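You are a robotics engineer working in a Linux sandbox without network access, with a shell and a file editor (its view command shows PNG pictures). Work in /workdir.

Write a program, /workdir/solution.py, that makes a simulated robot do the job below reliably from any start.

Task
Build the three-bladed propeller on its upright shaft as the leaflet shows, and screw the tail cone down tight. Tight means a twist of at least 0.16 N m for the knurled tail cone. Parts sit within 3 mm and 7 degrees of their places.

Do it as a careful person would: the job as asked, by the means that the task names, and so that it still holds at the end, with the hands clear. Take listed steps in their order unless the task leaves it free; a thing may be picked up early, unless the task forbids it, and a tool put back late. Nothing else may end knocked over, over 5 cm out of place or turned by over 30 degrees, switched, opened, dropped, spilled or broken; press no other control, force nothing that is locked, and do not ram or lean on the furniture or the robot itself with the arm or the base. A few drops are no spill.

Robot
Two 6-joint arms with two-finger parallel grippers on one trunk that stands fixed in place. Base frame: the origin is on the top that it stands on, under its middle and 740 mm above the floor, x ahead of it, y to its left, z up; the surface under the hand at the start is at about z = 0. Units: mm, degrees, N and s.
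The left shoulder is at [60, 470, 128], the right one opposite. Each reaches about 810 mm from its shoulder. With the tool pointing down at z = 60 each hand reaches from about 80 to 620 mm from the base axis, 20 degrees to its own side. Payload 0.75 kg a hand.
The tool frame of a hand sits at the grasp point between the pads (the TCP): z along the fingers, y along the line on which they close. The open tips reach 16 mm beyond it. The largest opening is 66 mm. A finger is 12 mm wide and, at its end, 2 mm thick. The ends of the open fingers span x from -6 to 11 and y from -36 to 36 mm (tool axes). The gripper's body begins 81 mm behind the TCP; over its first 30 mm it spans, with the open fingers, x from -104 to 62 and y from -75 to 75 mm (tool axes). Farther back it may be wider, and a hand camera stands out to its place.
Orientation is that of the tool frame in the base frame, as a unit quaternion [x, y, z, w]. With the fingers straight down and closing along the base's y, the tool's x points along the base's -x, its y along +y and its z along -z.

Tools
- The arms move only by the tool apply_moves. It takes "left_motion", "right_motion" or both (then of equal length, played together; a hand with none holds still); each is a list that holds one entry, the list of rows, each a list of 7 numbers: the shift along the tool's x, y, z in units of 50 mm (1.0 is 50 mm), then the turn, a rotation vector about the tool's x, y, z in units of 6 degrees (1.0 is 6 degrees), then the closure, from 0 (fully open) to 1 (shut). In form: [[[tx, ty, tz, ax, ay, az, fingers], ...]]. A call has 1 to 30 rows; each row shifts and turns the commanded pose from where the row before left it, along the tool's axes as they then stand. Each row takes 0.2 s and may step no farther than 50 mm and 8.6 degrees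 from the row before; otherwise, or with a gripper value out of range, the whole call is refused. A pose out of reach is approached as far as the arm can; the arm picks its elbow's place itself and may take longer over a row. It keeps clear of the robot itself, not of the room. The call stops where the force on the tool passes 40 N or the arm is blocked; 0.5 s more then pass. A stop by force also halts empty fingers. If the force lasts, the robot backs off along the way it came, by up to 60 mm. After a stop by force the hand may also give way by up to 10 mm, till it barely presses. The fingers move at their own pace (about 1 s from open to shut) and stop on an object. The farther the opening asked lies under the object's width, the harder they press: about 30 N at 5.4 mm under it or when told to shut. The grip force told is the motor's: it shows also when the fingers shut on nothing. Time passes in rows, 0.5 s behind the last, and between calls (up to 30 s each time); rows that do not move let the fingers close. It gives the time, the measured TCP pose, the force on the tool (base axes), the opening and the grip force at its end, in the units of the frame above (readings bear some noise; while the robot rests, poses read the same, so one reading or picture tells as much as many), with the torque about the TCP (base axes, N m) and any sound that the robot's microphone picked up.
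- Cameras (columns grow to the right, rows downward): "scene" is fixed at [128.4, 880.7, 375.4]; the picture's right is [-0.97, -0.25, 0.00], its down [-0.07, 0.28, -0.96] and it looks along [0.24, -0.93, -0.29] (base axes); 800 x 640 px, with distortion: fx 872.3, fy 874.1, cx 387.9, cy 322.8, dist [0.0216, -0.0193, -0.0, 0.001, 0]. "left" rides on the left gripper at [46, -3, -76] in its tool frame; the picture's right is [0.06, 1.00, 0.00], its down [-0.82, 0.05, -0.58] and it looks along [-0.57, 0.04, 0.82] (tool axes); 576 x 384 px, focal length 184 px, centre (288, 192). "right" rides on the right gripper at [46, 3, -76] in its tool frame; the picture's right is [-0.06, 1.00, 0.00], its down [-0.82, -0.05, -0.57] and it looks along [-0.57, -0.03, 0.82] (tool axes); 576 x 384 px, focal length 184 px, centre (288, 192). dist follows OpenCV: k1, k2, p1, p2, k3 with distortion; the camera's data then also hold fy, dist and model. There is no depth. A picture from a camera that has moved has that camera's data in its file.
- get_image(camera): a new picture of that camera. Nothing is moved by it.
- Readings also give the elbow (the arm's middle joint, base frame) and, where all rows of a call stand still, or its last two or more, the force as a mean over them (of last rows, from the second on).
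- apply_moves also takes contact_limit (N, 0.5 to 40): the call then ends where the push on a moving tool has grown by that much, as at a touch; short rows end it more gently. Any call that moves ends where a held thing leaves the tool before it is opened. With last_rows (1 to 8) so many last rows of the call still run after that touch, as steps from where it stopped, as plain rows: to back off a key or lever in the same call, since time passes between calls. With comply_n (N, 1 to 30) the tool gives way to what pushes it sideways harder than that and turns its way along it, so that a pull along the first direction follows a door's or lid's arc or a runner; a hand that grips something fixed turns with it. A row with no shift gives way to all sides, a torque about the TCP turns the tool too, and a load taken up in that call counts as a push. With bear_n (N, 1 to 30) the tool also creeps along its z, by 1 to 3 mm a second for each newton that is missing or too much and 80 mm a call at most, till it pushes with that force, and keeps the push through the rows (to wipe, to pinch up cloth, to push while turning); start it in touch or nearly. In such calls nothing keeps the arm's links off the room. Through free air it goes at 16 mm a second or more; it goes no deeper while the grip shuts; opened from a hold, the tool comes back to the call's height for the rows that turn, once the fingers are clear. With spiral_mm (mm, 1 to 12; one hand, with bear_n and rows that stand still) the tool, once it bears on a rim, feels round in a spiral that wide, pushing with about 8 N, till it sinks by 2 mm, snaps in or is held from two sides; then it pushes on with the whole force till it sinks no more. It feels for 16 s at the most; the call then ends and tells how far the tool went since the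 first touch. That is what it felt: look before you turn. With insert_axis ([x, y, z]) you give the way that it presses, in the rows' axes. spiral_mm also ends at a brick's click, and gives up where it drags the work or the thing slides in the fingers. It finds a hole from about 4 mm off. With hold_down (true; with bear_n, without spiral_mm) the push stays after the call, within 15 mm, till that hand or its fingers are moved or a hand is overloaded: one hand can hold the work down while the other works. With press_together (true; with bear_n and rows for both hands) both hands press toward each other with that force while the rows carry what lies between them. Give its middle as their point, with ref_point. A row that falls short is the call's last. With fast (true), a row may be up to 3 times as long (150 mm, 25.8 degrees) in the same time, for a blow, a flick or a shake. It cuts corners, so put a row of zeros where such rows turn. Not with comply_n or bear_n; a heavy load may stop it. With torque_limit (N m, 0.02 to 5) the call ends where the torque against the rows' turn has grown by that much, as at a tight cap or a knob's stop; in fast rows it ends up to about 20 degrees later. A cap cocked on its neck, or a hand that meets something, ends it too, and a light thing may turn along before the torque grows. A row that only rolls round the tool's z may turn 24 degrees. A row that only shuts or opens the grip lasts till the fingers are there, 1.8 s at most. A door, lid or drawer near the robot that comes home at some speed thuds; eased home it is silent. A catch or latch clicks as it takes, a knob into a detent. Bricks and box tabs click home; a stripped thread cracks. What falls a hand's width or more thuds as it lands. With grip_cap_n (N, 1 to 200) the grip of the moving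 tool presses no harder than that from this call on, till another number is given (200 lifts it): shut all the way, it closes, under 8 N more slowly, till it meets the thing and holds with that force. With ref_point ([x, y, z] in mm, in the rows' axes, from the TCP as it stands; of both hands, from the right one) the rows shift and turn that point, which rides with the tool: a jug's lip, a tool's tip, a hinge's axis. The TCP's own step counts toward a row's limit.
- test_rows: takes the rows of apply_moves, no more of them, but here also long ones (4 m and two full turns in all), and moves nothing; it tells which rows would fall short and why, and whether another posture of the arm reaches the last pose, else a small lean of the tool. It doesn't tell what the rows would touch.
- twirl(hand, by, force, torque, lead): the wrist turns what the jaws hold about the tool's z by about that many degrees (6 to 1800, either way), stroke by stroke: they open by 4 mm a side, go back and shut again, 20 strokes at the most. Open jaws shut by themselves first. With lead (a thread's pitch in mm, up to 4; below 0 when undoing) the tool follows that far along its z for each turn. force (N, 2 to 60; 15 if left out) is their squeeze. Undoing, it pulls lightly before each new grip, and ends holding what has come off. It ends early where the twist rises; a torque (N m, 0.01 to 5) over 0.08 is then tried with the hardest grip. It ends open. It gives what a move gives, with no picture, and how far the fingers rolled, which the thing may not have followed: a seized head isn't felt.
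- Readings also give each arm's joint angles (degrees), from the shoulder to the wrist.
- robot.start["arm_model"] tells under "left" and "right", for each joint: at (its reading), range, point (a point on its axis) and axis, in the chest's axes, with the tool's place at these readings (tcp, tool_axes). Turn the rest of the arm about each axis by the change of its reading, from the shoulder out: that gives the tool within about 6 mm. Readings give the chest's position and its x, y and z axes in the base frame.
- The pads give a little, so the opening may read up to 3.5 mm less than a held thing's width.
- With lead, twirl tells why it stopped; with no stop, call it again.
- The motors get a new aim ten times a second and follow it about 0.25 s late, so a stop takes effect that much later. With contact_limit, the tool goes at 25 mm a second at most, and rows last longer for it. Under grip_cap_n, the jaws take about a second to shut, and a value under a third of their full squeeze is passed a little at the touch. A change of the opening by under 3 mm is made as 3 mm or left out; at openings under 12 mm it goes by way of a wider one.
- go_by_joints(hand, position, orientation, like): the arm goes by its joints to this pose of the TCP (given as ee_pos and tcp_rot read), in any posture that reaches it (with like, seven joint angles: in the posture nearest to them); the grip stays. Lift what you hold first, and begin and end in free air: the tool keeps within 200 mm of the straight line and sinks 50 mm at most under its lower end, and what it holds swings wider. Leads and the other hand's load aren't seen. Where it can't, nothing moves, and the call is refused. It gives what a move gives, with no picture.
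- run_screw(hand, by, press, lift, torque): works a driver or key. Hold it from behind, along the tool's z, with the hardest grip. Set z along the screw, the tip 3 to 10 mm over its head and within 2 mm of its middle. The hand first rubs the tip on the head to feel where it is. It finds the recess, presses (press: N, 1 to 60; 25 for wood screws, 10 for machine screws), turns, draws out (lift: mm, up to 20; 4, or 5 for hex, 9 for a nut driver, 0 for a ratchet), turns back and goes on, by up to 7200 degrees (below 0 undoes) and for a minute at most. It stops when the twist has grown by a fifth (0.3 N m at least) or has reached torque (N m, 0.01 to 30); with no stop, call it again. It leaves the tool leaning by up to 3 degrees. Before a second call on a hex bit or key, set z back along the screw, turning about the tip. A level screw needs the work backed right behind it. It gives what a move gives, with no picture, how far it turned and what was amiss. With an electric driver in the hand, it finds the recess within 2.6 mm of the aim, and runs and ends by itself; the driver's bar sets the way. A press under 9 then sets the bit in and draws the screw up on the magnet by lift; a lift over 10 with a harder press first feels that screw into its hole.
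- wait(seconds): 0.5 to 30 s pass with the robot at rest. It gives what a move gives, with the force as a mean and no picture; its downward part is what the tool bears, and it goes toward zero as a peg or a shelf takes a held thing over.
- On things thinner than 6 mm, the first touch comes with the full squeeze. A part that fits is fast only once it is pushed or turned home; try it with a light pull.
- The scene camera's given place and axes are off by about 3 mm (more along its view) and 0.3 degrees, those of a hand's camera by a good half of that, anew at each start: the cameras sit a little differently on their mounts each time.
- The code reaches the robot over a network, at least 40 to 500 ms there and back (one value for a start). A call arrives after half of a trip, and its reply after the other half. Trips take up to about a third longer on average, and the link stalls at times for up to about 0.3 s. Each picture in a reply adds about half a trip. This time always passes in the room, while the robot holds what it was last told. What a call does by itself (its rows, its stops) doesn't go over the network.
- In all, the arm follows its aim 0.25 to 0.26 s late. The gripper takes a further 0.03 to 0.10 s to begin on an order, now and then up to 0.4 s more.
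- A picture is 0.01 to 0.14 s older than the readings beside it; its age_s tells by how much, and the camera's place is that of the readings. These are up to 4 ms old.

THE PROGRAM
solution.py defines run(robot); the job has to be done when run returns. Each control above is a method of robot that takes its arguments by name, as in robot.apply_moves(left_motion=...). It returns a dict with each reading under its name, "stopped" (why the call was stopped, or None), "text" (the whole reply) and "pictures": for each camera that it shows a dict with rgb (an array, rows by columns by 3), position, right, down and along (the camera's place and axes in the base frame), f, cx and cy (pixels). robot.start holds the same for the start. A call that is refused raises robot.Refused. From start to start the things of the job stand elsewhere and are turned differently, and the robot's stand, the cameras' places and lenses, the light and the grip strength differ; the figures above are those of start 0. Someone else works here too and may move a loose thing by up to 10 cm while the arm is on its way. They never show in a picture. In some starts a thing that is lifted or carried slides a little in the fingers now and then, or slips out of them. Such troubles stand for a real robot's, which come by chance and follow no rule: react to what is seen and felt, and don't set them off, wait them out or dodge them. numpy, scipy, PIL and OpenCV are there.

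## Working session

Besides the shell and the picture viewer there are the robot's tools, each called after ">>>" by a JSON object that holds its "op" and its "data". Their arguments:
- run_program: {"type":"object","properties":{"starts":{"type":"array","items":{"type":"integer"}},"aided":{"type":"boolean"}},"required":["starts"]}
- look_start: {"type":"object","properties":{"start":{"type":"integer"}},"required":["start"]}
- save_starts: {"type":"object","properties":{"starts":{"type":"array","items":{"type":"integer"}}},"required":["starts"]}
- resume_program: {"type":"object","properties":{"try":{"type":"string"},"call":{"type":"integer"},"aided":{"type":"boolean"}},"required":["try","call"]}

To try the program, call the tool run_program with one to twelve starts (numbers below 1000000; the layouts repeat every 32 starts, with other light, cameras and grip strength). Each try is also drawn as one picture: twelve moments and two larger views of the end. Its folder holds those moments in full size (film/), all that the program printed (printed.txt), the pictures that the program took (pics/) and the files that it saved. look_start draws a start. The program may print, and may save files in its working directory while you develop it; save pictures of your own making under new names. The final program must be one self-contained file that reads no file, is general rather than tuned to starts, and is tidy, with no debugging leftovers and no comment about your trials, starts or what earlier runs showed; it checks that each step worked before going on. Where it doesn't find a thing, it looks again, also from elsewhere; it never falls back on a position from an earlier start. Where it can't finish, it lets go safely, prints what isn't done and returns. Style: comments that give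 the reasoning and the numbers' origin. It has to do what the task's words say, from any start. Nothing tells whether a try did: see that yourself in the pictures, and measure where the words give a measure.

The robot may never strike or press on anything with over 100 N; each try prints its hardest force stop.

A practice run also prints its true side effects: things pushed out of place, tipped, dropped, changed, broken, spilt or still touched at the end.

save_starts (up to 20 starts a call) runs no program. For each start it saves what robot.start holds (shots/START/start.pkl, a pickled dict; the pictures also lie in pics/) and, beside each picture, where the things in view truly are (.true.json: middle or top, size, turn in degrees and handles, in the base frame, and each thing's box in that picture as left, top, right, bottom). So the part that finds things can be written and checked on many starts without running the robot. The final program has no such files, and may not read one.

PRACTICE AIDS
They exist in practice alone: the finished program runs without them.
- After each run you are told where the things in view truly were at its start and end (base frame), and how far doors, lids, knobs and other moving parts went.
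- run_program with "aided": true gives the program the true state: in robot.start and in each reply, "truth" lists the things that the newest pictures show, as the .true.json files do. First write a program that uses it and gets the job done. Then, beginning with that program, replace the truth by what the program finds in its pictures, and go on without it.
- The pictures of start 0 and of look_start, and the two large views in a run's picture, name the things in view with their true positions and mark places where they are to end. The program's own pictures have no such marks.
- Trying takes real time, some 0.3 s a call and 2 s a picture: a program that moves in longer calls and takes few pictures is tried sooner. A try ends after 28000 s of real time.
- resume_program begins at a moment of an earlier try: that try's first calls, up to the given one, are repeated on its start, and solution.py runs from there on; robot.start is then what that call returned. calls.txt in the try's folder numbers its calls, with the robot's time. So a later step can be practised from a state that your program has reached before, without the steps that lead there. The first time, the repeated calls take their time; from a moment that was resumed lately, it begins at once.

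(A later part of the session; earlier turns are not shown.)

```bash
cd /workdir && cat dev/harness.py && cat dev/exp.py && diff -r bak/c11b src
```

```text
import sys,os,json,pickle,time,traceback,glob
os.environ['OMP_NUM_THREADS']=os.environ['OPENBLAS_NUM_THREADS']='1'
from rec import *
import prog,dbg
from dbg import *
cv2.setNumThreads(1)
prog.Job=Job=Builder
R=None;J=None;PICS=[];LOG=None
def log(*a):
    R.t=R.last.get('time_s',R.__dict__.get('tt',0));R.tt=R.t
    print(f"[{R.base+R.n} {R.t:.0f}s]",*a,file=LOG)
def checkpoint(j,tag=''):
    r=j.arms[0].robot
    for a in j.arms:a.robot=None
    pickle.dump(j,open(f'ck_{R.base+R.n}.pkl','wb'))
    for a in j.arms:a.robot=r
    log('CHECKPOINT',R.base+R.n,tag)
def shot(view,label,items=None,centre=None,h=70,z=3):
    j=J;arm=view.arm;tool=view.pose@invert(arm.mount)
    if items is None:
        items=[(s,j.bench.board if s in (BOARD,STANDS) else j.bench.block,(255,0,255)) for s in (BOARD,BLOCK,STEELWORK,STANDS)]+[(p.shape,p.pose if p.in_hand is None else tool@p.in_hand,(0,255,255)) for p in j.bench.parts if p.in_hand is None or p is arm.load]
    c=carry(tool,(3,0,24)) if centre is None else centre
    os.makedirs('v',exist_ok=True)
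    cv2.imwrite(f'v/{view.n:04d}_{label}.jpg',lab(draw(view,items,z,(c,h)),f'{view.n} {label}')[...,::-1],[cv2.IMWRITE_JPEG_QUALITY,93])
def wrap(cls,name,after):
    f=getattr(cls,name);static=isinstance(cls.__dict__[name],staticmethod)
    def g(*a,**k):
        r=f(*a,**k);after(r,*a,**k);return r
    setattr(cls,name,staticmethod(g) if static else g)
def before(cls,name,fn):
    f=getattr(cls,name);static=isinstance(cls.__dict__[name],staticmethod)
    def g(*a,**k): fn(*a,**k);return f(*a,**k)
    setattr(cls,name,staticmethod(g) if static else g)
def aview(v,arm,p): v.arm=arm;v.n=R.base+R.n
wrap(Arm,'view',aview)
wrap(Arm,'locate',lambda r,arm,v,l:(not r or abs(arm.play).max()>.9) and log('locate',arm.side,r,'play',arm.play))
wrap(Scout,'look',lambda v,j,arm:shot(v,'look'))
wrap(Scout,'sight',lambda r,j,p,vs:(log('sight',p.kind,f'{p.score:.2f}',desc(p.pose)),[shot(v,'sight',centre=p.middle,h=50,z=4) for v in vs]))
wrap(Builder,'in_place',lambda r,j,vs,p:r or log('NOT IN PLACE',p.kind))
wrap(Scout,'gauge',lambda v,j,arm,**k:(log('gauge',f'{arm.load.score:.2f}',arm.load.in_hand[:3,3].round(1),rotvec((arm.load.in_hand@invert(getattr(arm.load,'first',arm.load.in_hand)))[:3,:3]).round(1)),shot(v,'gauge'),arm.load.__dict__.setdefault('first',arm.load.in_hand)))
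wrap(Scout,'take_stock',lambda r,j,vs:(log('stock board',j.bench.board[:2,3].round(),'leaflet',j.bench.leaflet),[log('   ',p.kind,f'{p.score:.2f}',desc(p.pose)) for p in j.bench.parts if not p.fitted]))
wrap(Handler,'let_go',lambda r,*a:[p.__dict__.pop('first',0) for p in J.bench.parts])
LAST=[None]
def amiss(r,arm,seat):
    if LAST[0]!=R.n: log('miss',r.round(1))
    LAST[0]=R.n
wrap(Builder,'miss',amiss)
wrap(Builder,'find_on_stack',lambda r,j,vs,kind,seat:log('on_stack',kind,f'{r[0]:.2f}',gap(seat,r[1]).round(1)))
wrap(Builder,'follow_hub',lambda r,j,*a:r and log(f'hub {r:.1f} -> {j.heading:.1f}'))
wrap(Builder,'find_cone',lambda r,j,arm,p:log(f'cone {r:.2f} score {p.score:.2f}',(p.pose-j.bench.block)[:2,3],'hand',(arm.pose-p.pose)[:3,3]))
wrap(Builder,'check_stack',lambda r,j,vs,kind:(log('stack',[(p.kind[:4],bool(p.home)) for p in j.bench.stack if p.kind==kind]),[shot(v,'stack',centre=j.bench.block[:3,3]+(0,0,80),h=70) for v in vs]))
def pdesc(p):
    T=p.goal;return f"{p.part.kind} {p.arm.side} cost {p.cost:.1f} at {p.part.pose[:3,3].round()} lean {angle_between(T[:3,2],-UP):.0f} grip {angle_between(p.grip[:3,2],-UP):.0f}"
before(Handler,'set_down',lambda j,a,r:log('set_down',desc(r)))
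before(Handler,'put_aside',lambda j,a:log('PUT ASIDE'))
wrap(Planner,'allowed_pick',lambda p,*a:log('=== PLAN',p and pdesc(p)))
wrap(Arm,'allowed',lambda r,arm,T:r or log('BARRED',arm.side,arm.barred[-1].round()))
wrap(Bench,'stray_area',lambda r,b,v:r>150 and log('stray',r))
wrap(Builder,'snug',lambda r,arm:log(f'snug {r:.3f} roll {arm.joints[5]:.1f}'))
wrap(Bench,'follow_board',lambda r,b,v:log('BOARD',desc(b.board)))
wrap(Handler,'pick',lambda r,j,_,p:log('picked',r,r and f'lean {angle_between(p.pose[:3,2],-UP):.0f} grip {angle_between(_.part.in_hand[:3,2],-UP):.0f}'))
before(Builder,'advance',lambda j,k:checkpoint(j,k))
before(Builder,'recover',lambda j,k,n:(log('RECOVER',k,n),checkpoint(j,'recover')))
before(Builder,'retake',lambda j,p:log('RETAKE',p.kind))
before(Builder,'start_on',lambda j,a:log('start_on'))
before(Arm,'feel_for_hole',lambda a:log('SPIRAL'))
wrap(Arm,'play_rows',lambda r,arm,*a,**k:(r or R.last.get('sound') or 'heard' in R.last['text'] or 'microphone' in R.last['text']) and log('STOP',r,[l for l in R.last['text'].split('\n') if 'sound' in l or 'heard' in l or 'microphone' in l]))
wrap(Arm,'roll',lambda r,arm,to,*a,**k:k and log('roll',r,f'{arm.joints[5]:.1f} twist {arm.twist:.3f} F',R.last[arm.side+'_wrist_force']))
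wrap(Arm,'settle',lambda r,arm,goal,point=(0,0,16),*a,**k:r or log('settle',r,gap(arm.pose,goal,point).round(1)))
wrap(Arm,'grip',lambda r,arm,half:half==0 and log('grip',arm.side,half,'->',arm.half,R.last[arm.side+'_grasp_force']))
wrap(Scout,'travel',lambda r,j,arm,q,*a,**k:(abs(arm.joints-q).max()>2.5) and log('travel',arm.side,arm.joints-q))
wrap(Bench,'move_block',lambda r,b,T:log('BLOCK',gap(b.board,T)[[0,1,5]].round(1)))
def tinit(self,*a): Exception.__init__(self,*a);log('TROUBLE',*a)
Trouble.__init__=tinit
def run(robot):
    global R,J,LOG
    R=Rec(robot);R.base=0;LOG=open('log.txt','w',buffering=1);t=time.time()
    import exp
    try:
        if 'scene' not in robot.start.get('pictures',{}):
            C=[(int(l.split()[1]),pickle.load(open('/workdir/runs/%s/ck_%s.pkl'%tuple(l.split()),'rb'))) for l in open('/workdir/dev/resume.txt') if l.strip()]
            R.base,J=min(C,key=lambda c:min([length(a.read[:3,3]-robot.start[a.side+'_ee_pos']) for a in c[1].arms if a.side+'_ee_pos' in robot.start] or [0]) if 0 else sum(length(a.read[:3,3]-robot.start[a.side+'_ee_pos']) for a in c[1].arms if a.side+'_ee_pos' in robot.start))
            J.bench.__dict__.setdefault('block',J.bench.board)
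            for a in J.arms:
                a.robot=R;a.__dict__.setdefault('told_error',np.zeros(3))
                if np.ndim(a.force)==0:a.force=np.zeros(3)
            for a in J.arms:
                if a.side+'_ee_pos' in robot.start: assert length(a.read[:3,3]-robot.start[a.side+'_ee_pos'])<8,('DIVERGED',a.read[:3,3],robot.start[a.side+'_ee_pos'])
        else: J=Builder(R);getattr(exp,'RAW',0) or J.first_survey()
        exp.main(J,R)
    except Exception: traceback.print_exc(file=LOG);traceback.print_exc(limit=-2,file=sys.stdout)
    log('wall',time.time()-t,'robot',R.wall,'cpu',time.process_time())
wrap(Builder,'lower',lambda r,j,arm,seat,h:r or log('LOWER FAILED',arm.load.kind,h))
def nspin(j,s):
    if sys._getframe(2).f_code.co_name=='check_stack' and s: log(f'ANCHOR {s:.1f}')
before(Builder,'note_spin',nspin)
from harness import *
class Enough(Exception): pass
N=[0]
def count(j,k,n):
    N[0]+=1
    if N[0]>7: raise Enough()
before(Builder,'recover',count)
def torque_test(j):
    part=j.bench.stack[-1];part=[p for p in j.bench.stack if p.kind=='cone'][0]
    arm,seat=j.retake(part);j.take_hold(arm,part);arm.roll(arm.joints[5]);q0=arm.joints[5]
    for i in range(14):
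        arm.send([arm.aim@turn(2,1)]*4)
        log('TQ',i+1,f'lag {joints_for(arm.side,arm.aim)[5]-arm.joints[5]:.2f} moved {arm.joints[5]-q0:.2f} twist {arm.twist:.3f}',R.last['text'].split('time_s')[0],[l for l in R.last['text'].split('\n')[1:] if not l.startswith(('left','right','chest'))])
    j.let_go(arm,5)
def main(j,R):
    try:
        j.build();print('BUILT')
    except Trouble as t: print('GIVEN UP',t,j.remaining())
    except Enough: print('ENOUGH')
    j.stand_clear()
def main(j,R):
    try:
        if os.path.exists('/workdir/dev/recover_first') and R.base: j.recover(j.remaining()[0],int(open("/workdir/dev/recover_first").read() or 0))
        j.build();print('BUILT')
    except Trouble as t: print('GIVEN UP',t,j.remaining())
    except Enough: print('ENOUGH')
    j.stand_clear()

# practice only (aided runs): let go of each part once in mid carry, to exercise the recovery
import random
DROPPED=set()
plain=Arm.play_rows
A0=[None]
before(Arm,'send',lambda a,aims:A0.__setitem__(0,a.aim))
def dropping(arm,rows,**k):
    import harness
    J,R=harness.J,harness.R
    names=[sys._getframe(i).f_code.co_name for i in range(1,6)];aim,A0[0]=A0[0],None
    if 'truth' in R.start and not R.base and arm.load is not None and 'travel' in names and aim is not None:
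        key=arm.load.kind,sum(p.kind==arm.load.kind for p in J.bench.stack)
        n=random.randint(4,13)
        if key not in DROPPED and len(rows)>=n and random.random()<.85:
            DROPPED.add(key);N[0]-=1
            m=arm.motion(rows[:n]);r=m[arm.side+'_motion'][0]
            for row in r[-2:]: row[6]=max(0,1-(arm.half+4)/WIDEST)
            arm.note(arm.robot.apply_moves(**m))
            for row in rows[:n]: aim=aim@nudge(np.eye(4),row)
            arm.aim=aim
            log('DROP',key,arm.pose[:3,3].round())
            arm.note(arm.robot.apply_moves(**arm.motion(np.zeros((5,6)))))
            raise Trouble('dropped on purpose')
    return plain(arm,rows,**k)
Arm.play_rows=dropping

def until(j,k):
    if os.path.exists('/workdir/dev/until'):
        import harness
        if harness.R.base and k in open('/workdir/dev/until').read().strip().split(','): raise Enough()
before(Builder,'advance',until)
diff -r bak/c11b/d_bench.py src/d_bench.py
19a20,27
>     @property
>     def upturned(self):
>         return self.kind in UPTURNED and self.pose[2, 2] < -.75
> 
>     @property
>     def ways(self):
>         return (UPTURNED if self.upturned else GRIPS)[self.kind]
> 
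diff -r bak/c11b/d_plan.py src/d_plan.py
9a10
>     Each degree beyond the first of the tilts costs tilt_cost.
13c14
<                  axis=TIP_MIDDLE):
---
>                  axis=TIP_MIDDLE, tilt_cost=0):
19c20,21
<         self.costs = np.array([.8 * (depths[0] - depth) for depth, *_ in ways])
---
>         self.costs = np.array([.8 * (depths[0] - depth) + tilt_cost * abs(tilt - tilts[0])
>                                for depth, _, tilt, _ in ways])
38a41,48
> # A part that has fallen upside down is taken with the hand leaning as far as its housing
> # lets it, some 42 degrees, and then left with the hand leaning far the other way.
> FROM_BELOW = range(-130, -181, -5)
> UPTURNED = {
>     'bearing': Grips(16, 2.5, (6,), (0,), FROM_BELOW, ROUND, tilt_cost=.1),
>     'dowelled half': Grips(26, 7, (4.5,), range(0, 120, 15), FROM_BELOW, THIRDS, tilt_cost=.4),
>     'toothed half': Grips(26, 10, (5,), range(0, 120, 15), FROM_BELOW, THIRDS, tilt_cost=.4),
> }
52c62
< def opening(bench, kind, pose, points):
---
> def opening(bench, part, pose, points):
58c68
<             room = bench.elbowroom(pose, GRIPS[kind].half + spare, points)
---
>             room = bench.elbowroom(pose, part.ways.half + spare, points)
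66c76
<     ways = GRIPS[part.kind]
---
>     ways = part.ways
86c96
<             cost = row[j] + opening(bench, part.kind, poses[i, j], points)[0]
---
>             cost = row[j] + opening(bench, part, poses[i, j], points)[0]
93c103
<     ways = GRIPS[part.kind]
---
>     ways = part.ways
107c117
<     symmetries = GRIPS[part.kind].symmetries
---
>     symmetries = part.ways.symmetries
172,173d181
<         self.ways = GRIPS[part.kind]
<         self.seating = np.array([rate_seats(bench, arm, part, seats)[0] for arm in arms])
177,179c185,193
<         costs, places = zip(*(rate(self.bench, arm, self.part, pose @ self.ways.approaches,
<                                    extras=self.ways.approach_costs) for arm in self.arms))
<         return np.array(costs) + self.ways.costs, np.array(places) @ self.ways.poses
---
>         ways = self.part.ways
>         costs, places = zip(*(rate(self.bench, arm, self.part, pose @ ways.approaches,
>                                    extras=ways.approach_costs) for arm in self.arms))
>         return np.array(costs) + ways.costs, np.array(places) @ ways.poses
> 
>     @functools.cached_property
>     def seating(self):
>         return np.array([rate_seats(self.bench, arm, self.part, self.seats)[0]
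>                          for arm in self.arms])
200,201c214,215
<         totals = first + self.seating
<         if totals.min() > DETOUR + 2 and np.isfinite(first.min()):
---
>         totals = first if self.part.upturned else first + self.seating
>         if totals.min() > DETOUR + 2 and np.isfinite(first.min()) and not self.part.upturned:
diff -r bak/c11b/e_job.py src/e_job.py
272c272
<         if arm.half < GRIPS[part.kind].half - 3:
---
>         if arm.half < part.ways.half - 3:
278,279c278
<             view, part.kind, part.anchor, GRIPS[part.kind].point, arm.pose[2, :3], pressed,
<             blockers)
---
>             view, part.kind, part.anchor, part.ways.point, arm.pose[2, :3], pressed, blockers)
diff -r bak/c11b/f_work.py src/f_work.py
2a3,6
> # By their centres of mass the halves fall back from tilts of 85 and 66 degrees; a margin is kept.
> FALLS_UPRIGHT = {'dowelled half': 72, 'toothed half': 59}
> 
> 
32,33c36,37
<         spare = opening(self.bench, kind, plan.goal, self.bench.obstacles([part]))[1]
<         arm.grip(GRIPS[kind].half + spare)
---
>         spare = opening(self.bench, part, plan.goal, self.bench.obstacles([part]))[1]
>         arm.grip(part.ways.half + spare)
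60c64
<         ways, held = GRIPS[part.kind], invert(arm.pose) @ part.pose
---
>         ways, held = part.ways, invert(arm.pose) @ part.pose
72c76
<         part = arm.load
---
>         part, half = arm.load, arm.load.ways.half
76c80
<         arm.grip(GRIPS[part.kind].half + spare)
---
>         arm.grip(half + spare)
117c121
<         """Sets the held part down at a free spot, however askew it hangs in the fingers."""
---
>         """Sets the held part down at a free spot, as nearly upright as the wrist gets it."""
120c124
<                           for heading in range(0, 360, 30) for lean in range(-60, 61, 20)])
---
>                           for heading in range(0, 360, 30) for lean in range(-85, 61, 5)])
123c127
<         # The fingertips may reach lower than the part does, which then drops that far.
---
>         # The hand may reach lower than the part does, which then drops that far.
126c130,131
<         costs = (self.rate_lookouts(arm, shift(z=35) @ goals) + drops / 3
---
>         tilts = angle_between(rests[:, :3, 2], UP)
>         costs = (self.rate_lookouts(arm, shift(z=35) @ goals) + drops / 4 + tilts / 6
128c133,135
<                  + angle_between(rests[:, :3, 2], UP) / 15)
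---
>                  + tightness(self.bench.room(goals, WIDEST, self.bench.obstacles()) + 5))
>         if part.kind in FALLS_UPRIGHT:  # better upside down than on its rim, to roll away
>             costs += 20 * (tilts > FALLS_UPRIGHT[part.kind]) * (1 + (tilts < 150))
diff -r bak/c11b/g_build.py src/g_build.py
269c269
<         kind, ways = part.kind, GRIPS[part.kind]
---
>         kind, ways = part.kind, part.ways
393a394,396
>         if plan.part.upturned:
>             self.put_aside(plan.arm)
>             raise Trouble(f'the {kind} lay upside down')
```

```bash
cd /workdir && cat src/f_work.py
```

```text
# ------------------------------------------------------------ taking and leaving parts

# By their centres of mass the halves fall back from tilts of 85 and 66 degrees; a margin is kept.
FALLS_UPRIGHT = {'dowelled half': 72, 'toothed half': 59}


class Handler(Scout):
    """Picks parts up and sets them down."""

    def pick(self, planner, arm):
        """Takes a loose part, in the way that is best after a closer look. Returns False
        if this arm turns out to have no way."""
        part, kind = planner.part, planner.part.kind
        self.make_way(arm)
        plan = planner.allowed_pick(arm)
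        if plan is not None:
            arm.grip(WIDEST)
            views = self.look_around(arm, plan.goal @ shift(z=-BACK_OFF),
                                     3 if kind in ('toothed half', 'cone') else 1)
            self.sight(part, views)
            plan = planner.allowed_pick(arm)
        if plan is None:
            return False
        part.mishaps.append((arm, plan.goal))  # till the part is seen to come along
        self.close_in(plan, views)
        self.take_hold(arm, part)
        arm.line(shift(z=30) @ arm.pose, 6)
        self.gauge(arm)
        part.anchor = part.in_hand
        part.mishaps.clear()
        return True

    def close_in(self, plan, views):
        """Brings the open fingers round the part, watching it on the way."""
        arm, part, kind = plan.arm, plan.part, plan.part.kind
        spare = opening(self.bench, part, plan.goal, self.bench.obstacles([part]))[1]
        arm.grip(part.ways.half + spare)
        self.go(arm, plan.goal @ shift(z=-24))

        def miss():
            return abs(carry(invert(plan.goal) @ arm.pose, (0, 0, TIP)) - (0, 0, TIP))

        for close in (False, True, True):
            views.insert(0, self.look(arm))
            part.pose, _ = refine(views, kind, part.pose, spread(1, 1, .5, 1, 1, 2),
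                                  (2, 1.3, 1, .7))
            pose, share = refine(views[:1], kind, part.pose, spread(.5, .5, .5, 1, 1, 1),
                                 (1.5, 1, .7))
            if merit(views[:1], kind, pose, share, self.bench.let_down) < CONVINCING[kind] - .1:
                raise Trouble(f'the {kind} has moved')
            if (miss() < (1.3, 2, 1.3)).all():
                break
            if not close and spare < SPARE:
                arm.settle(plan.goal @ shift(z=-14), across=1, height=3)
            if not close:
                arm.line(plan.goal @ shift(z=-1.5), 5)
            arm.settle(plan.goal, across=1, height=1, rounds=5)
        if (miss() > (4, spare + 1, 5.5)).any():
            raise Trouble(f'the fingers do not get round the {kind}')

    @staticmethod
    def take_hold(arm, part):
        """Shuts the fingers, which centres the part between them."""
        ways, held = part.ways, invert(arm.pose) @ part.pose
        arm.grip(0)
        if abs(arm.half - ways.half) > 2.5:
            raise Trouble(f'the fingers missed the {part.kind}')
        if part.kind == 'vane':  # the pads also square the root up
            face = held[:3, abs(held[1, :3]).argmax()]
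            held = nudge(held, np.r_[0, 0, 0, np.cross(face, (0, np.sign(face[1]), 0)) / DEG])
        part.in_hand = part.anchor = shift(y=-carry(held, ways.point)[1]) @ held
        arm.load = part

    @staticmethod
    def let_go(arm, spare=SPARE):
        part, half = arm.load, arm.load.ways.half
        arm.ease()
        part.pose = arm.pose @ part.in_hand
        part.in_hand = arm.load = None
        arm.grip(half + spare)

    def rise(self, arm):
        """Goes up till the hand and its load are over all that stands near."""
        low = carry(arm.pose, [(0, 0, TIP)])
        if arm.load is not None:
            low = np.vstack([low, carry(arm.pose @ arm.load.in_hand, arm.load.shape.hull)])
        points = self.bench.obstacles()
        top = points[length((points - low[0])[:, :2]) < 70, 2].max(initial=BLOCK_TOP)
        # The arm ends up to 10 mm short when it lifts.
        lift = min(top, 160) + 20 - low[:, 2].min()
        if lift > 5:
            arm.lift(lift)

    def set_down(self, arm, rest):
        """Lowers the held part till it touches, and leaves it there."""
        part = arm.load

        def goal():
            for _ in range(8):
                costs, places = rate_rest(self.bench, arm, part, rest, invert(part.in_hand)[None])
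                pose = self.bench.let_down(part.kind, places[0]) @ invert(part.in_hand)
                if np.isfinite(costs[0]) and arm.allowed(pose):
                    return pose
            raise Trouble(f'no way to set the {part.kind} down')

        self.go(arm, shift(z=35) @ goal())
        self.gauge(arm)
        self.release_at(arm, goal())
        part.pose = shift(*gap(rest, part.pose)[:2]) @ rest

    def release_at(self, arm, goal):
        arm.line(shift(z=4) @ goal, 6)
        arm.line(shift(z=-2) @ goal, 2, free=False)
        self.let_go(arm)
        if abs(arm.pose[2, 1]) > .3:  # one finger is partly under the part
            arm.line(arm.pose @ shift(z=-20), 5)
        self.rise(arm)
        arm.grip(WIDEST)

    def put_aside(self, arm):
        """Sets the held part down at a free spot, as nearly upright as the wrist gets it."""
        part = arm.load
        hands = np.array([turn(2, heading) @ turn(1, lean) @ DOWN
                          for heading in range(0, 360, 30) for lean in range(-85, 61, 5)])
        rests = np.array(resting_places(self.bench, part, hands @ part.in_hand))
        goals = rests @ invert(part.in_hand)
        # The hand may reach lower than the part does, which then drops that far.
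        drops = np.maximum(3 - self.bench.headroom(goals, WIDEST), 0)
        goals[:, 2, 3] += drops
        tilts = angle_between(rests[:, :3, 2], UP)
        costs = (self.rate_lookouts(arm, shift(z=35) @ goals) + drops / 4 + tilts / 6
                 + self.bench.strain(arm, arm.joints_at(goals))
                 + tightness(self.bench.room(goals, WIDEST, self.bench.obstacles()) + 5))
        if part.kind in FALLS_UPRIGHT:  # better upside down than on its rim, to roll away
            costs += 20 * (tilts > FALLS_UPRIGHT[part.kind]) * (1 + (tilts < 150))
        self.go(arm, shift(z=35) @ goals[costs.argmin()])
        self.release_at(arm, goals[costs.argmin()])

    def withdraw(self, arm):
        """Frees a hand from a step that failed."""
        part = arm.load
        arm.ease()
        if part is not None and (part.fitted or arm.half < 1.5):
            part.in_hand = arm.load = None
        if arm.load is None:
            arm.grip(max(arm.half, WIDEST * (1 - arm.closure)) + SPARE * (arm.closure == 1))
        self.rise(arm)
        if arm.load is not None:
            self.put_aside(arm)
```

```bash
cd /workdir && cat src/g_build.py
```

```text
# -------------------------------------------------------------------------- assembling

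SEAT_HEIGHTS = {'bearing': 38, 'washer': 66, 'dowelled half': 70, 'vane': 84.8,
                'toothed half': 82, 'cone': 103}
MOUTHS = {'vane': -6.8, 'toothed half': 10}  # where a bore begins, if not at the origin
DOWEL_TOP, SECTOR_TOP = 89.4, 81
SHAFT_STEP = 99  # where the thread ends and the shaft widens
HUB = ('dowelled half', 'vane', 'toothed half')
HEADING = -90  # the leaflet's view from above has one blade along the board, to the right
ON_STACK = .36  # of its edges, a part on the stack shows over 0.43, an absent one under 0.3
STILL_THERE = .27  # one that later parts half hide still shows 0.38, an empty place 0.15
STROKE = 150  # the wrist rolls this far to either side
PITCH = 1.25  # of the cone's thread
TWIST = .22  # N m: the 0.16 asked, and a third more for what rubs
SURELY_TIGHT = .25  # as read at rest, when the wrist's own friction shows by up to 0.09


def entry(kind):
    """How high over its seat a part is when its bore meets the shaft's or dowel's end."""
    top = DOWEL_TOP if kind == 'vane' else SHAFT_TOP
    return top - SEAT_HEIGHTS[kind] - MOUTHS.get(kind, 0)


def heading_of(pose):
    return np.arctan2(pose[1, 0], pose[0, 0]) / DEG


def within_third(angle):
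    """The hub looks the same after a third of a turn."""
    return (angle + 60) % 120 - 60


class Builder(Handler):
    """Puts the parts on the shaft and checks how they sit."""

    def __init__(self, robot):
        super().__init__(robot)
        self.heading = HEADING  # of the hub, which turns freely till the cone is tight

    @property
    def askew(self):
        return abs(within_third(self.heading - HEADING))

    @property
    def loads(self):
        return [(arm.load.shape, arm.pose @ arm.load.in_hand) for arm in self.arms if arm.load]

    @property
    def hub(self):
        return [p for p in self.bench.stack if p.kind in HUB and p.in_hand is None]

    def about_shaft(self, angle):
        return self.bench.block @ turn(2, angle) @ invert(self.bench.block)

    def seats(self, kind, taken=None):
        """The poses in which the next part of this kind may go on the shaft."""
        seat = self.bench.block @ shift(z=SEAT_HEIGHTS[kind]) @ turn(2, self.heading)
        if kind != 'vane':
            return [seat]
        taken = [p for p in self.bench.stack if p.kind == kind] if taken is None else taken
        return [s for s in seat @ THIRDS @ shift(DOWEL_CIRCLE)
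                if all(length((s - p.pose)[:2, 3]) > 10 for p in taken)]

    def look_at_stack(self, count, side=None):
        return self.look_at(carry(self.bench.block, (0, 0, SHAFT_TOP - 10)), count, side)

    def note_spin(self, spin):
        self.heading += spin
        for part in self.hub:
            part.pose = self.about_shaft(spin) @ part.pose

    def follow_hub(self, views, spins=(0,)):
        """Measures how far the hub has turned, trying from each of the spins; returns that."""
        if not self.hub:
            return 0
        about = carry(self.bench.block, (0, 0, SEAT_HEIGHTS['vane']))

        def fitted(spin, views, blurs, hiding):
            shapes = [(p.shape, self.about_shaft(spin) @ p.pose) for p in self.hub]
            targets = [Target(view, *own, None,
                              self.loads + [s for s in shapes if hiding and s is not own])
                       for view in views for own in shapes]
            step, share, information = fit(targets, about, spread(.3, .3, .5, .3, .3, 3), blurs)
            return share, spin + step[5], information[5, 5]

        spin = max(fitted(spin, views[:1], (4, 2.5, 1.5), False) for spin in spins)[1]
        _, spin, information = fitted(spin, views, (2, 1.3, 1), True)
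        if information < 2.5:  # the bare dowelled half gives 4, a hub behind a blade 1
            return 0
        self.note_spin(spin)
        return spin

    def in_place(self, views, part):
        """Whether a part of the stack still shows where it was."""
        others = [(STEELWORK, self.bench.block)] + self.loads + [
            (p.shape, p.pose) for p in self.bench.stack if p is not part]
        return refine(views, part.kind, part.pose, spread(.4, .4, .5, 1, 1, 1),
                      (2, 1.3, 1, .7), others)[1] > STILL_THERE

    def find_on_stack(self, views, kind, seat):
        """The share of edges and the pose of the best fit of a part at or over this seat."""
        others = [(STEELWORK, self.bench.block)] + [
            (p.shape, p.pose) for p in self.bench.stack if p.kind != kind]

        def fitted(height, spin):
            pose, share = refine(views, kind, shift(z=height) @ seat @ turn(2, spin),
                                 spread(.4, .4, 2, 3, 3, 5), (2.5, 1.5, 1, .7), others)
            return share * (gap(seat, pose)[2] > -3), pose  # nothing sits under its seat

        share, pose = fitted(0, 0)
        if share < .75:
            share, pose = best_of(fitted(height, 0) for height in np.arange(0, entry(kind), 4))
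        # A toothed half that is down has the heading of the hub.
        if kind == 'dowelled half' or kind == 'toothed half' and gap(seat, pose)[2] > 5:
            height = gap(seat, pose)[2]
            share, pose = best_of(fitted(height, spin) for spin in range(-60, 60, 10))
        if kind == 'vane' and share < .6:  # over the sectors it can swing till it meets the boss
            share, pose = best_of([(share, pose), *(fitted(4, s) for s in range(-21, 22, 6))])
        return share, pose

    def check_stack(self, views, kind):
        """Lists the parts of this kind that are truly on the stack, and whether they are home."""
        self.follow_hub(views, range(-60, 60, 6))
        self.bench.parts = [p for p in self.bench.parts if not (p.fitted and p.kind == kind)]
        found, swings = [], []
        for seat in self.seats(kind):
            share, pose = self.find_on_stack(views, kind, seat)
            if share > ON_STACK + .08 * (kind == 'toothed half'):  # the roots lend it edges
                part = Part(kind, pose, share)
                part.fitted = True
                # A vane droops by 6 degrees till the toothed half clamps it.
                tilt = angle_between(pose[:3, 2], UP) - 5 * (kind == 'vane')
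                part.home = gap(seat, pose)[2] < 3 and tilt < 6 and kind != 'cone'
                if kind == 'dowelled half':
                    self.heading = heading_of(invert(self.bench.block) @ pose)
                if kind == 'vane' and part.home:
                    swings.append(gap(seat, pose)[5])
                if kind == 'toothed half':
                    part.home &= self.askew < 3.5
                found.append(part)
        if swings:  # between its sectors a root has 3 degrees of play; the rest is the hub's
            self.note_spin((sum(swings) - np.clip(sum(swings), -3, 3)) / len(swings))
        self.bench.parts += found
        gone = [p for p in self.hub if not self.in_place(views, p)]
        if len(gone) < len(self.hub):  # a half that doesn't show is then only hidden
            gone = [p for p in gone if p.kind == 'vane']
        self.bench.parts = [p for p in self.bench.parts if p not in gone]

    def choose_seat(self, arm):
        part = arm.load
        costs, places = rate_seats(self.bench, arm, part, self.seats(part.kind),
                                   invert(part.in_hand)[None])
        if not np.isfinite(costs[0]):
            raise Trouble(f'the {part.kind} sits too much askew in the fingers')
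        return places[0]

    @staticmethod
    def miss(arm, seat):
        """The step from the seat to the held part, at the mouth of its bore."""
        return gap(seat, arm.pose @ arm.load.in_hand, (0, 0, MOUTHS.get(arm.load.kind, 0)))

    def line_up(self, arm, seat, height):
        """Holds the part this high over its seat; returns the seat as it now stands."""
        part = arm.load
        mouth = (0, 0, MOUTHS.get(part.kind, 0))
        for _ in range(4):
            arm.settle(shift(z=height) @ seat @ invert(part.in_hand),
                       carry(part.in_hand, mouth), height=2)
            view = self.gauge(arm)
            if part.kind in HUB:
                seat = self.about_shaft(self.follow_hub([view])) @ seat
            miss = self.miss(arm, seat)
            if length(miss[:2]) < .8 and length(miss[3:5]) < 2.5:
                break
            if arm.resting:
                height = miss[2] + 3
        return seat

    def start_on(self, arm):
        """Gets the held part's bore over the end of the shaft or dowel; returns its seat."""
        part = arm.load
        top = entry(part.kind)
        # On the rim a part reads up to 1 mm low; the cone slips on by only 4 mm.
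        entered, well_in = (top - 2, top - 3) if part.kind == 'cone' else (top - 3, top - 5)
        for attempt in range(4):
            for _ in range(3):  # on the way the part may shift, and another seat be better
                seat = self.choose_seat(arm)
                over = shift(z=SHAFT_TOP + 20 - seat[2, 3]) @ seat @ invert(part.in_hand)
                step = gap(arm.pose, over)
                if length(step[:2]) < 12 and length(step[3:]) < 20:
                    break
                self.rise(arm)
                self.go(arm, over)
                self.gauge(arm)
            arm.line(shift(z=top + 8) @ seat @ invert(part.in_hand), 5)
            seat = self.line_up(arm, seat, top + 5.5)
            for _ in range(6):
                arm.sink(.5)
                if self.miss(arm, seat)[2] < well_in:
                    break
            if attempt and self.miss(arm, seat)[2] > entered:
                arm.feel_for_hole()
            self.gauge(arm, pressed=True)
            miss = self.miss(arm, seat)
            if miss[2] < entered and length(miss[:2]) < 7:  # the hub may turn along with a vane
                part.fitted, part.pose = True, seat
                return seat
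            arm.ease()
            arm.lift(max(top + 12 - miss[2], 8))
        raise Trouble(f'the {part.kind} does not go on')

    def lower(self, arm, seat, height):
        """Aims the held part 4 mm under this height over its seat, which is as hard as it
        can be pushed without sliding in the fingers. Returns whether it got there."""
        arm.line(shift(z=height - 4) @ seat @ invert(arm.load.in_hand), 3, free=False)
        for _ in range(2):
            if self.miss(arm, seat)[2] > height + 2:
                arm.wiggle()
                arm.sink(.4)
        self.gauge(arm, pressed=True)
        return self.miss(arm, seat)[2] < height + 3

    def sink_root(self, arm, seat):
        """Lowers a vane till it is home or the fingertips meet the sectors beside its root.
        It drops the rest; pushing on would only drag the hub round."""
        fingers = carry(seat @ invert(arm.load.in_hand), finger_solids(arm.half)[0])
        self.lower(arm, seat, max(SECTOR_TOP + 1 - fingers[:, 2].min(), 0))

    def mesh_teeth(self, arm, seat):
        """Lowers the toothed half till its teeth, 10 mm long, are between the roots. The
        hub would turn along under it, so it is lifted to try a little to either side."""
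        for offset in (0, 1.5, -1.5, 3, -3, 5, -5):
            if self.lower(arm, seat @ turn(2, offset), 2):
                return seat @ turn(2, offset)
            arm.line(shift(z=14) @ seat @ invert(arm.load.in_hand), 3, free=False)
            seat = self.about_shaft(self.follow_hub([self.gauge(arm)], (0, -6, 6))) @ seat
        return seat

    def point_blade(self, arm):
        """Turns the hub to the leaflet's heading by the held toothed half, whose teeth
        carry it round. What the wrist's range leaves over is for another grip."""
        for _ in range(6):
            self.follow_hub([self.look(arm)], (0, -6, 6, -12, 12))
            spin = np.clip(within_third(HEADING - self.heading), -15, 15)
            goal = self.about_shaft(spin) @ arm.pose
            if abs(spin) < 1.5 or np.isinf(self.bench.strain(arm, arm.joints_at(goal))):
                break
            arm.line(goal, free=False)
            self.note_spin(spin)

    def push_home(self, arm, seat):
        """Slides the held part down to its seat. If it stays caught at the shaft's step,
        that is because the hand leans on it; it slips down when the fingers open."""
        part = arm.load
        step = SHAFT_STEP - seat[2, 3]
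        if part.kind == 'vane':
            self.sink_root(arm, seat)
        elif part.kind == 'toothed half':
            seat = self.mesh_teeth(arm, seat)
            self.lower(arm, seat, 0)
            if self.miss(arm, seat)[2] < 5:
                self.point_blade(arm)
        elif self.miss(arm, seat)[2] < step - 4 or self.lower(arm, seat, step - 5):
            self.lower(arm, seat, 0)
        self.let_go(arm, 3.5 if part.kind == 'toothed half' else SPARE)

    def retake(self, part):
        """Brings an open hand round a part on the stack; returns the arm and the seat."""
        kind, ways = part.kind, part.ways
        costs, places = zip(*(rate_seats(self.bench, arm, part, [part.pose]) for arm in self.arms))
        costs = np.array(costs) + ways.costs
        which, grip = np.unravel_index(costs.argmin(), costs.shape)
        if not np.isfinite(costs.min()):
            raise Trouble(f'no way to get at the {kind} on the shaft')
        arm, part.pose = self.arms[which], places[which][grip]
        goal = part.pose @ ways.poses[grip]
        self.make_way(arm)
        arm.grip(ways.half + (3.5 if kind == 'toothed half' else SPARE))
        self.go(arm, shift(z=SHAFT_TOP + 55 - goal[2, 3]) @ goal)
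        self.look(arm)
        for height in (20, 0):
            arm.line(shift(z=height) @ goal, 5)
            self.look(arm)
        arm.settle(goal, across=1, height=1, rounds=5)
        seats = np.concatenate([s @ ways.symmetries for s in self.seats(kind, ())])
        return arm, min(seats, key=lambda seat: length(gap(seat, part.pose)))

    def find_cone(self, arm, part):
        """The height of the cone over its seat, seen from the open hand around it."""
        view = self.look(arm)
        seat = self.seats('cone')[0]
        part.pose, part.score = refine([view], 'cone', shift(z=gap(seat, part.pose)[2]) @ seat,
                                       spread(.3, .3, 3, .5, .5, .1))
        if part.score < .35:
            raise Trouble('the cone is not on the shaft')
        self.follow_hub([view], (0, -6, 6))
        if self.askew > 5:
            raise Trouble('the hub has turned')
        return gap(seat, part.pose)[2]

    @staticmethod
    def snug(arm):
        """Turns the held cone on degree by degree; returns the twist that it took. With
        a weak grip the pads slip, and hold best once in some 15 degrees."""
        twists = [0, 0]
        while len(twists) < 32 and twists[-2] < SURELY_TIGHT + .07:
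            arm.send([arm.aim @ turn(2, 1)] * 3)
            twists = sorted([*twists, arm.twist])
        return twists[-2]  # the highest reading may be noise

    def screw(self, arm, part):
        """Turns the cone down, stroke by stroke, and then tight."""

        def around(height):
            """Upright round the knurled band, the fingertips 3 mm over its lower edge."""
            return (shift(*self.bench.block[:2, 3], SEAT_HEIGHTS['cone'] + height + 3 + TIP)
                    @ turn(2, heading_of(arm.pose @ DOWN)) @ DOWN)

        arm.settle(around(part.pose[2, 3] - SEAT_HEIGHTS['cone']), across=1.5)
        stopped, binds, snugs, heights = False, 0, 0, [np.inf] * 2
        for stroke in range(24):  # nine would do
            arm.roll(-STROKE)
            height = self.find_cone(arm, part)
            heights.append(height)
            arm.settle(around(height), across=.9, height=1.2, rounds=4)
            self.take_hold(arm, part)
            # Heights read up to 2 mm too much. If the pads slip, no twist stops the stroke.
            if height < 4 and (stopped or heights[-3] - height < .6):
                # Each further try asks a little less, for the grip may be too weak.
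                part.home = self.snug(arm) > max(SURELY_TIGHT - .02 * snugs, .2)
                snugs += 1
            if not part.home:
                if height > entry('cone') - 6:  # a light push, till the thread has caught
                    arm.sink(min(.8 + .3 * stroke, 2))
                start = arm.joints[5]
                stopped = arm.roll(STROKE, 3 if stopped else 10, torque_limit=TWIST)
                turned = arm.joints[5] - start
                if stopped and turned < 15 and height > 4:  # the thread is crossed
                    binds += 1
                    arm.roll(-STROKE - 15, 5)
                height -= PITCH * turned / 360
            self.let_go(arm, 5)
            part.pose = shift(z=height) @ self.seats('cone')[0]
            if part.home:
                return
            if binds > 3:
                break
        raise Trouble('the cone does not come tight')

    def advance(self, kind):
        """Takes one step toward having another part of this kind home."""
        part = next((p for p in self.bench.stack if p.kind == kind and not p.home), None)
        if part is not None:
            arm, seat = self.retake(part)
            if kind != 'cone':
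                self.take_hold(arm, part)
        else:
            arm = self.fetch(kind)
            if arm is None:
                return
            part, seat = arm.load, self.start_on(arm)
            if kind == 'cone':
                self.let_go(arm, 5)
        count, heading = len(self.bench.stack), self.heading
        if kind == 'cone':
            self.screw(arm, part)
        else:
            self.push_home(arm, seat)
            part.pose = self.about_shaft(self.heading - heading) @ seat
        self.rise(arm)
        views = self.look_at_stack(1)
        if kind == 'cone':
            self.follow_hub(views, (0, -6, 6))
        else:
            self.check_stack(views, kind)
        if len(self.bench.stack) < count:
            raise Trouble('a part has come off the stack')

    def fetch(self, kind):
        """Picks up a loose part. Returns the arm if that can seat it; if not, the part is
        set down in a better place or attitude."""
        planners = [Planner(self.bench, self.arms, part, self.seats(kind))
                    for part in self.bench.parts if part.kind == kind and not part.fitted]
        if not planners:
            raise Trouble(f'no {kind} is to be seen')
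        plan, planner = min(((p.pick(self.arms), p) for p in planners), key=lambda p: p[0].cost)
        if not np.isfinite(plan.cost):  # from afar it may only have looked that way
            self.sight(plan.part, self.look_at(plan.part.middle, 3))
            plan = planner.pick(self.arms)
        if not np.isfinite(plan.cost):
            raise Trouble(f'no way to take the {kind}')
        if not self.pick(planner, plan.arm):
            return None
        if plan.part.upturned:
            self.put_aside(plan.arm)
            raise Trouble(f'the {kind} lay upside down')
        rest = planner.rest(plan.arm)
        if rest is None:
            return plan.arm
        self.set_down(plan.arm, rest)
        return None

    def recover(self, kind, number):
        """Frees the hands after a step has failed, and finds out how things stand."""
        for arm in self.arms:
            self.withdraw(arm)
        # If that is needed again, the shaft may have hidden something.
        self.check_stack(self.look_at_stack(2, 150 * number if number else None), kind)
        for part in self.bench.stack:
            if part.kind == 'toothed half' and self.askew > 3.5:
                part.home = False  # it is taken once more, to turn the hub back
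        if sum(p.kind == kind for p in self.bench.stack) < STOCK[kind]:
            self.survey(number)

    def remaining(self):
        return [kind for kind, count in STOCK.items()
                if sum(p.kind == kind and p.home for p in self.bench.parts) < count]

    def build(self):
        """Works through the leaflet. Setting a part down counts as one of its tries."""
        tries, surveys = dict.fromkeys(STOCK, 0), dict.fromkeys(STOCK, 0)
        troubled = False
        while self.remaining():
            kind = self.remaining()[0]
            tries[kind] += 1
            if tries[kind] > 12 + 2 * STOCK[kind]:
                raise Trouble(f'too many tries for the {kind}')
            try:
                if troubled:
                    surveys[kind] += 1
                    self.recover(kind, surveys[kind] - 1)
                    troubled = False
                if self.remaining()[:1] == [kind]:
                    self.advance(kind)
            except SETBACKS as trouble:
                print('Starting over on a part:', trouble)
                troubled = True

    def stand_clear(self):
        for arm in self.arms:
            try:
                self.withdraw(arm)
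                self.park(arm)
            except SETBACKS as trouble:
                print(f'The {arm.side} hand is not clear:', trouble)


def run(robot):
    builder = Builder(robot)
    try:
        builder.first_survey()
        builder.build()
        print('The propeller is built and its tail cone is tight.')
    except SETBACKS as trouble:
        print(f'Given up: {trouble}. Not done:', ', '.join(builder.remaining()))
    builder.stand_clear()
```

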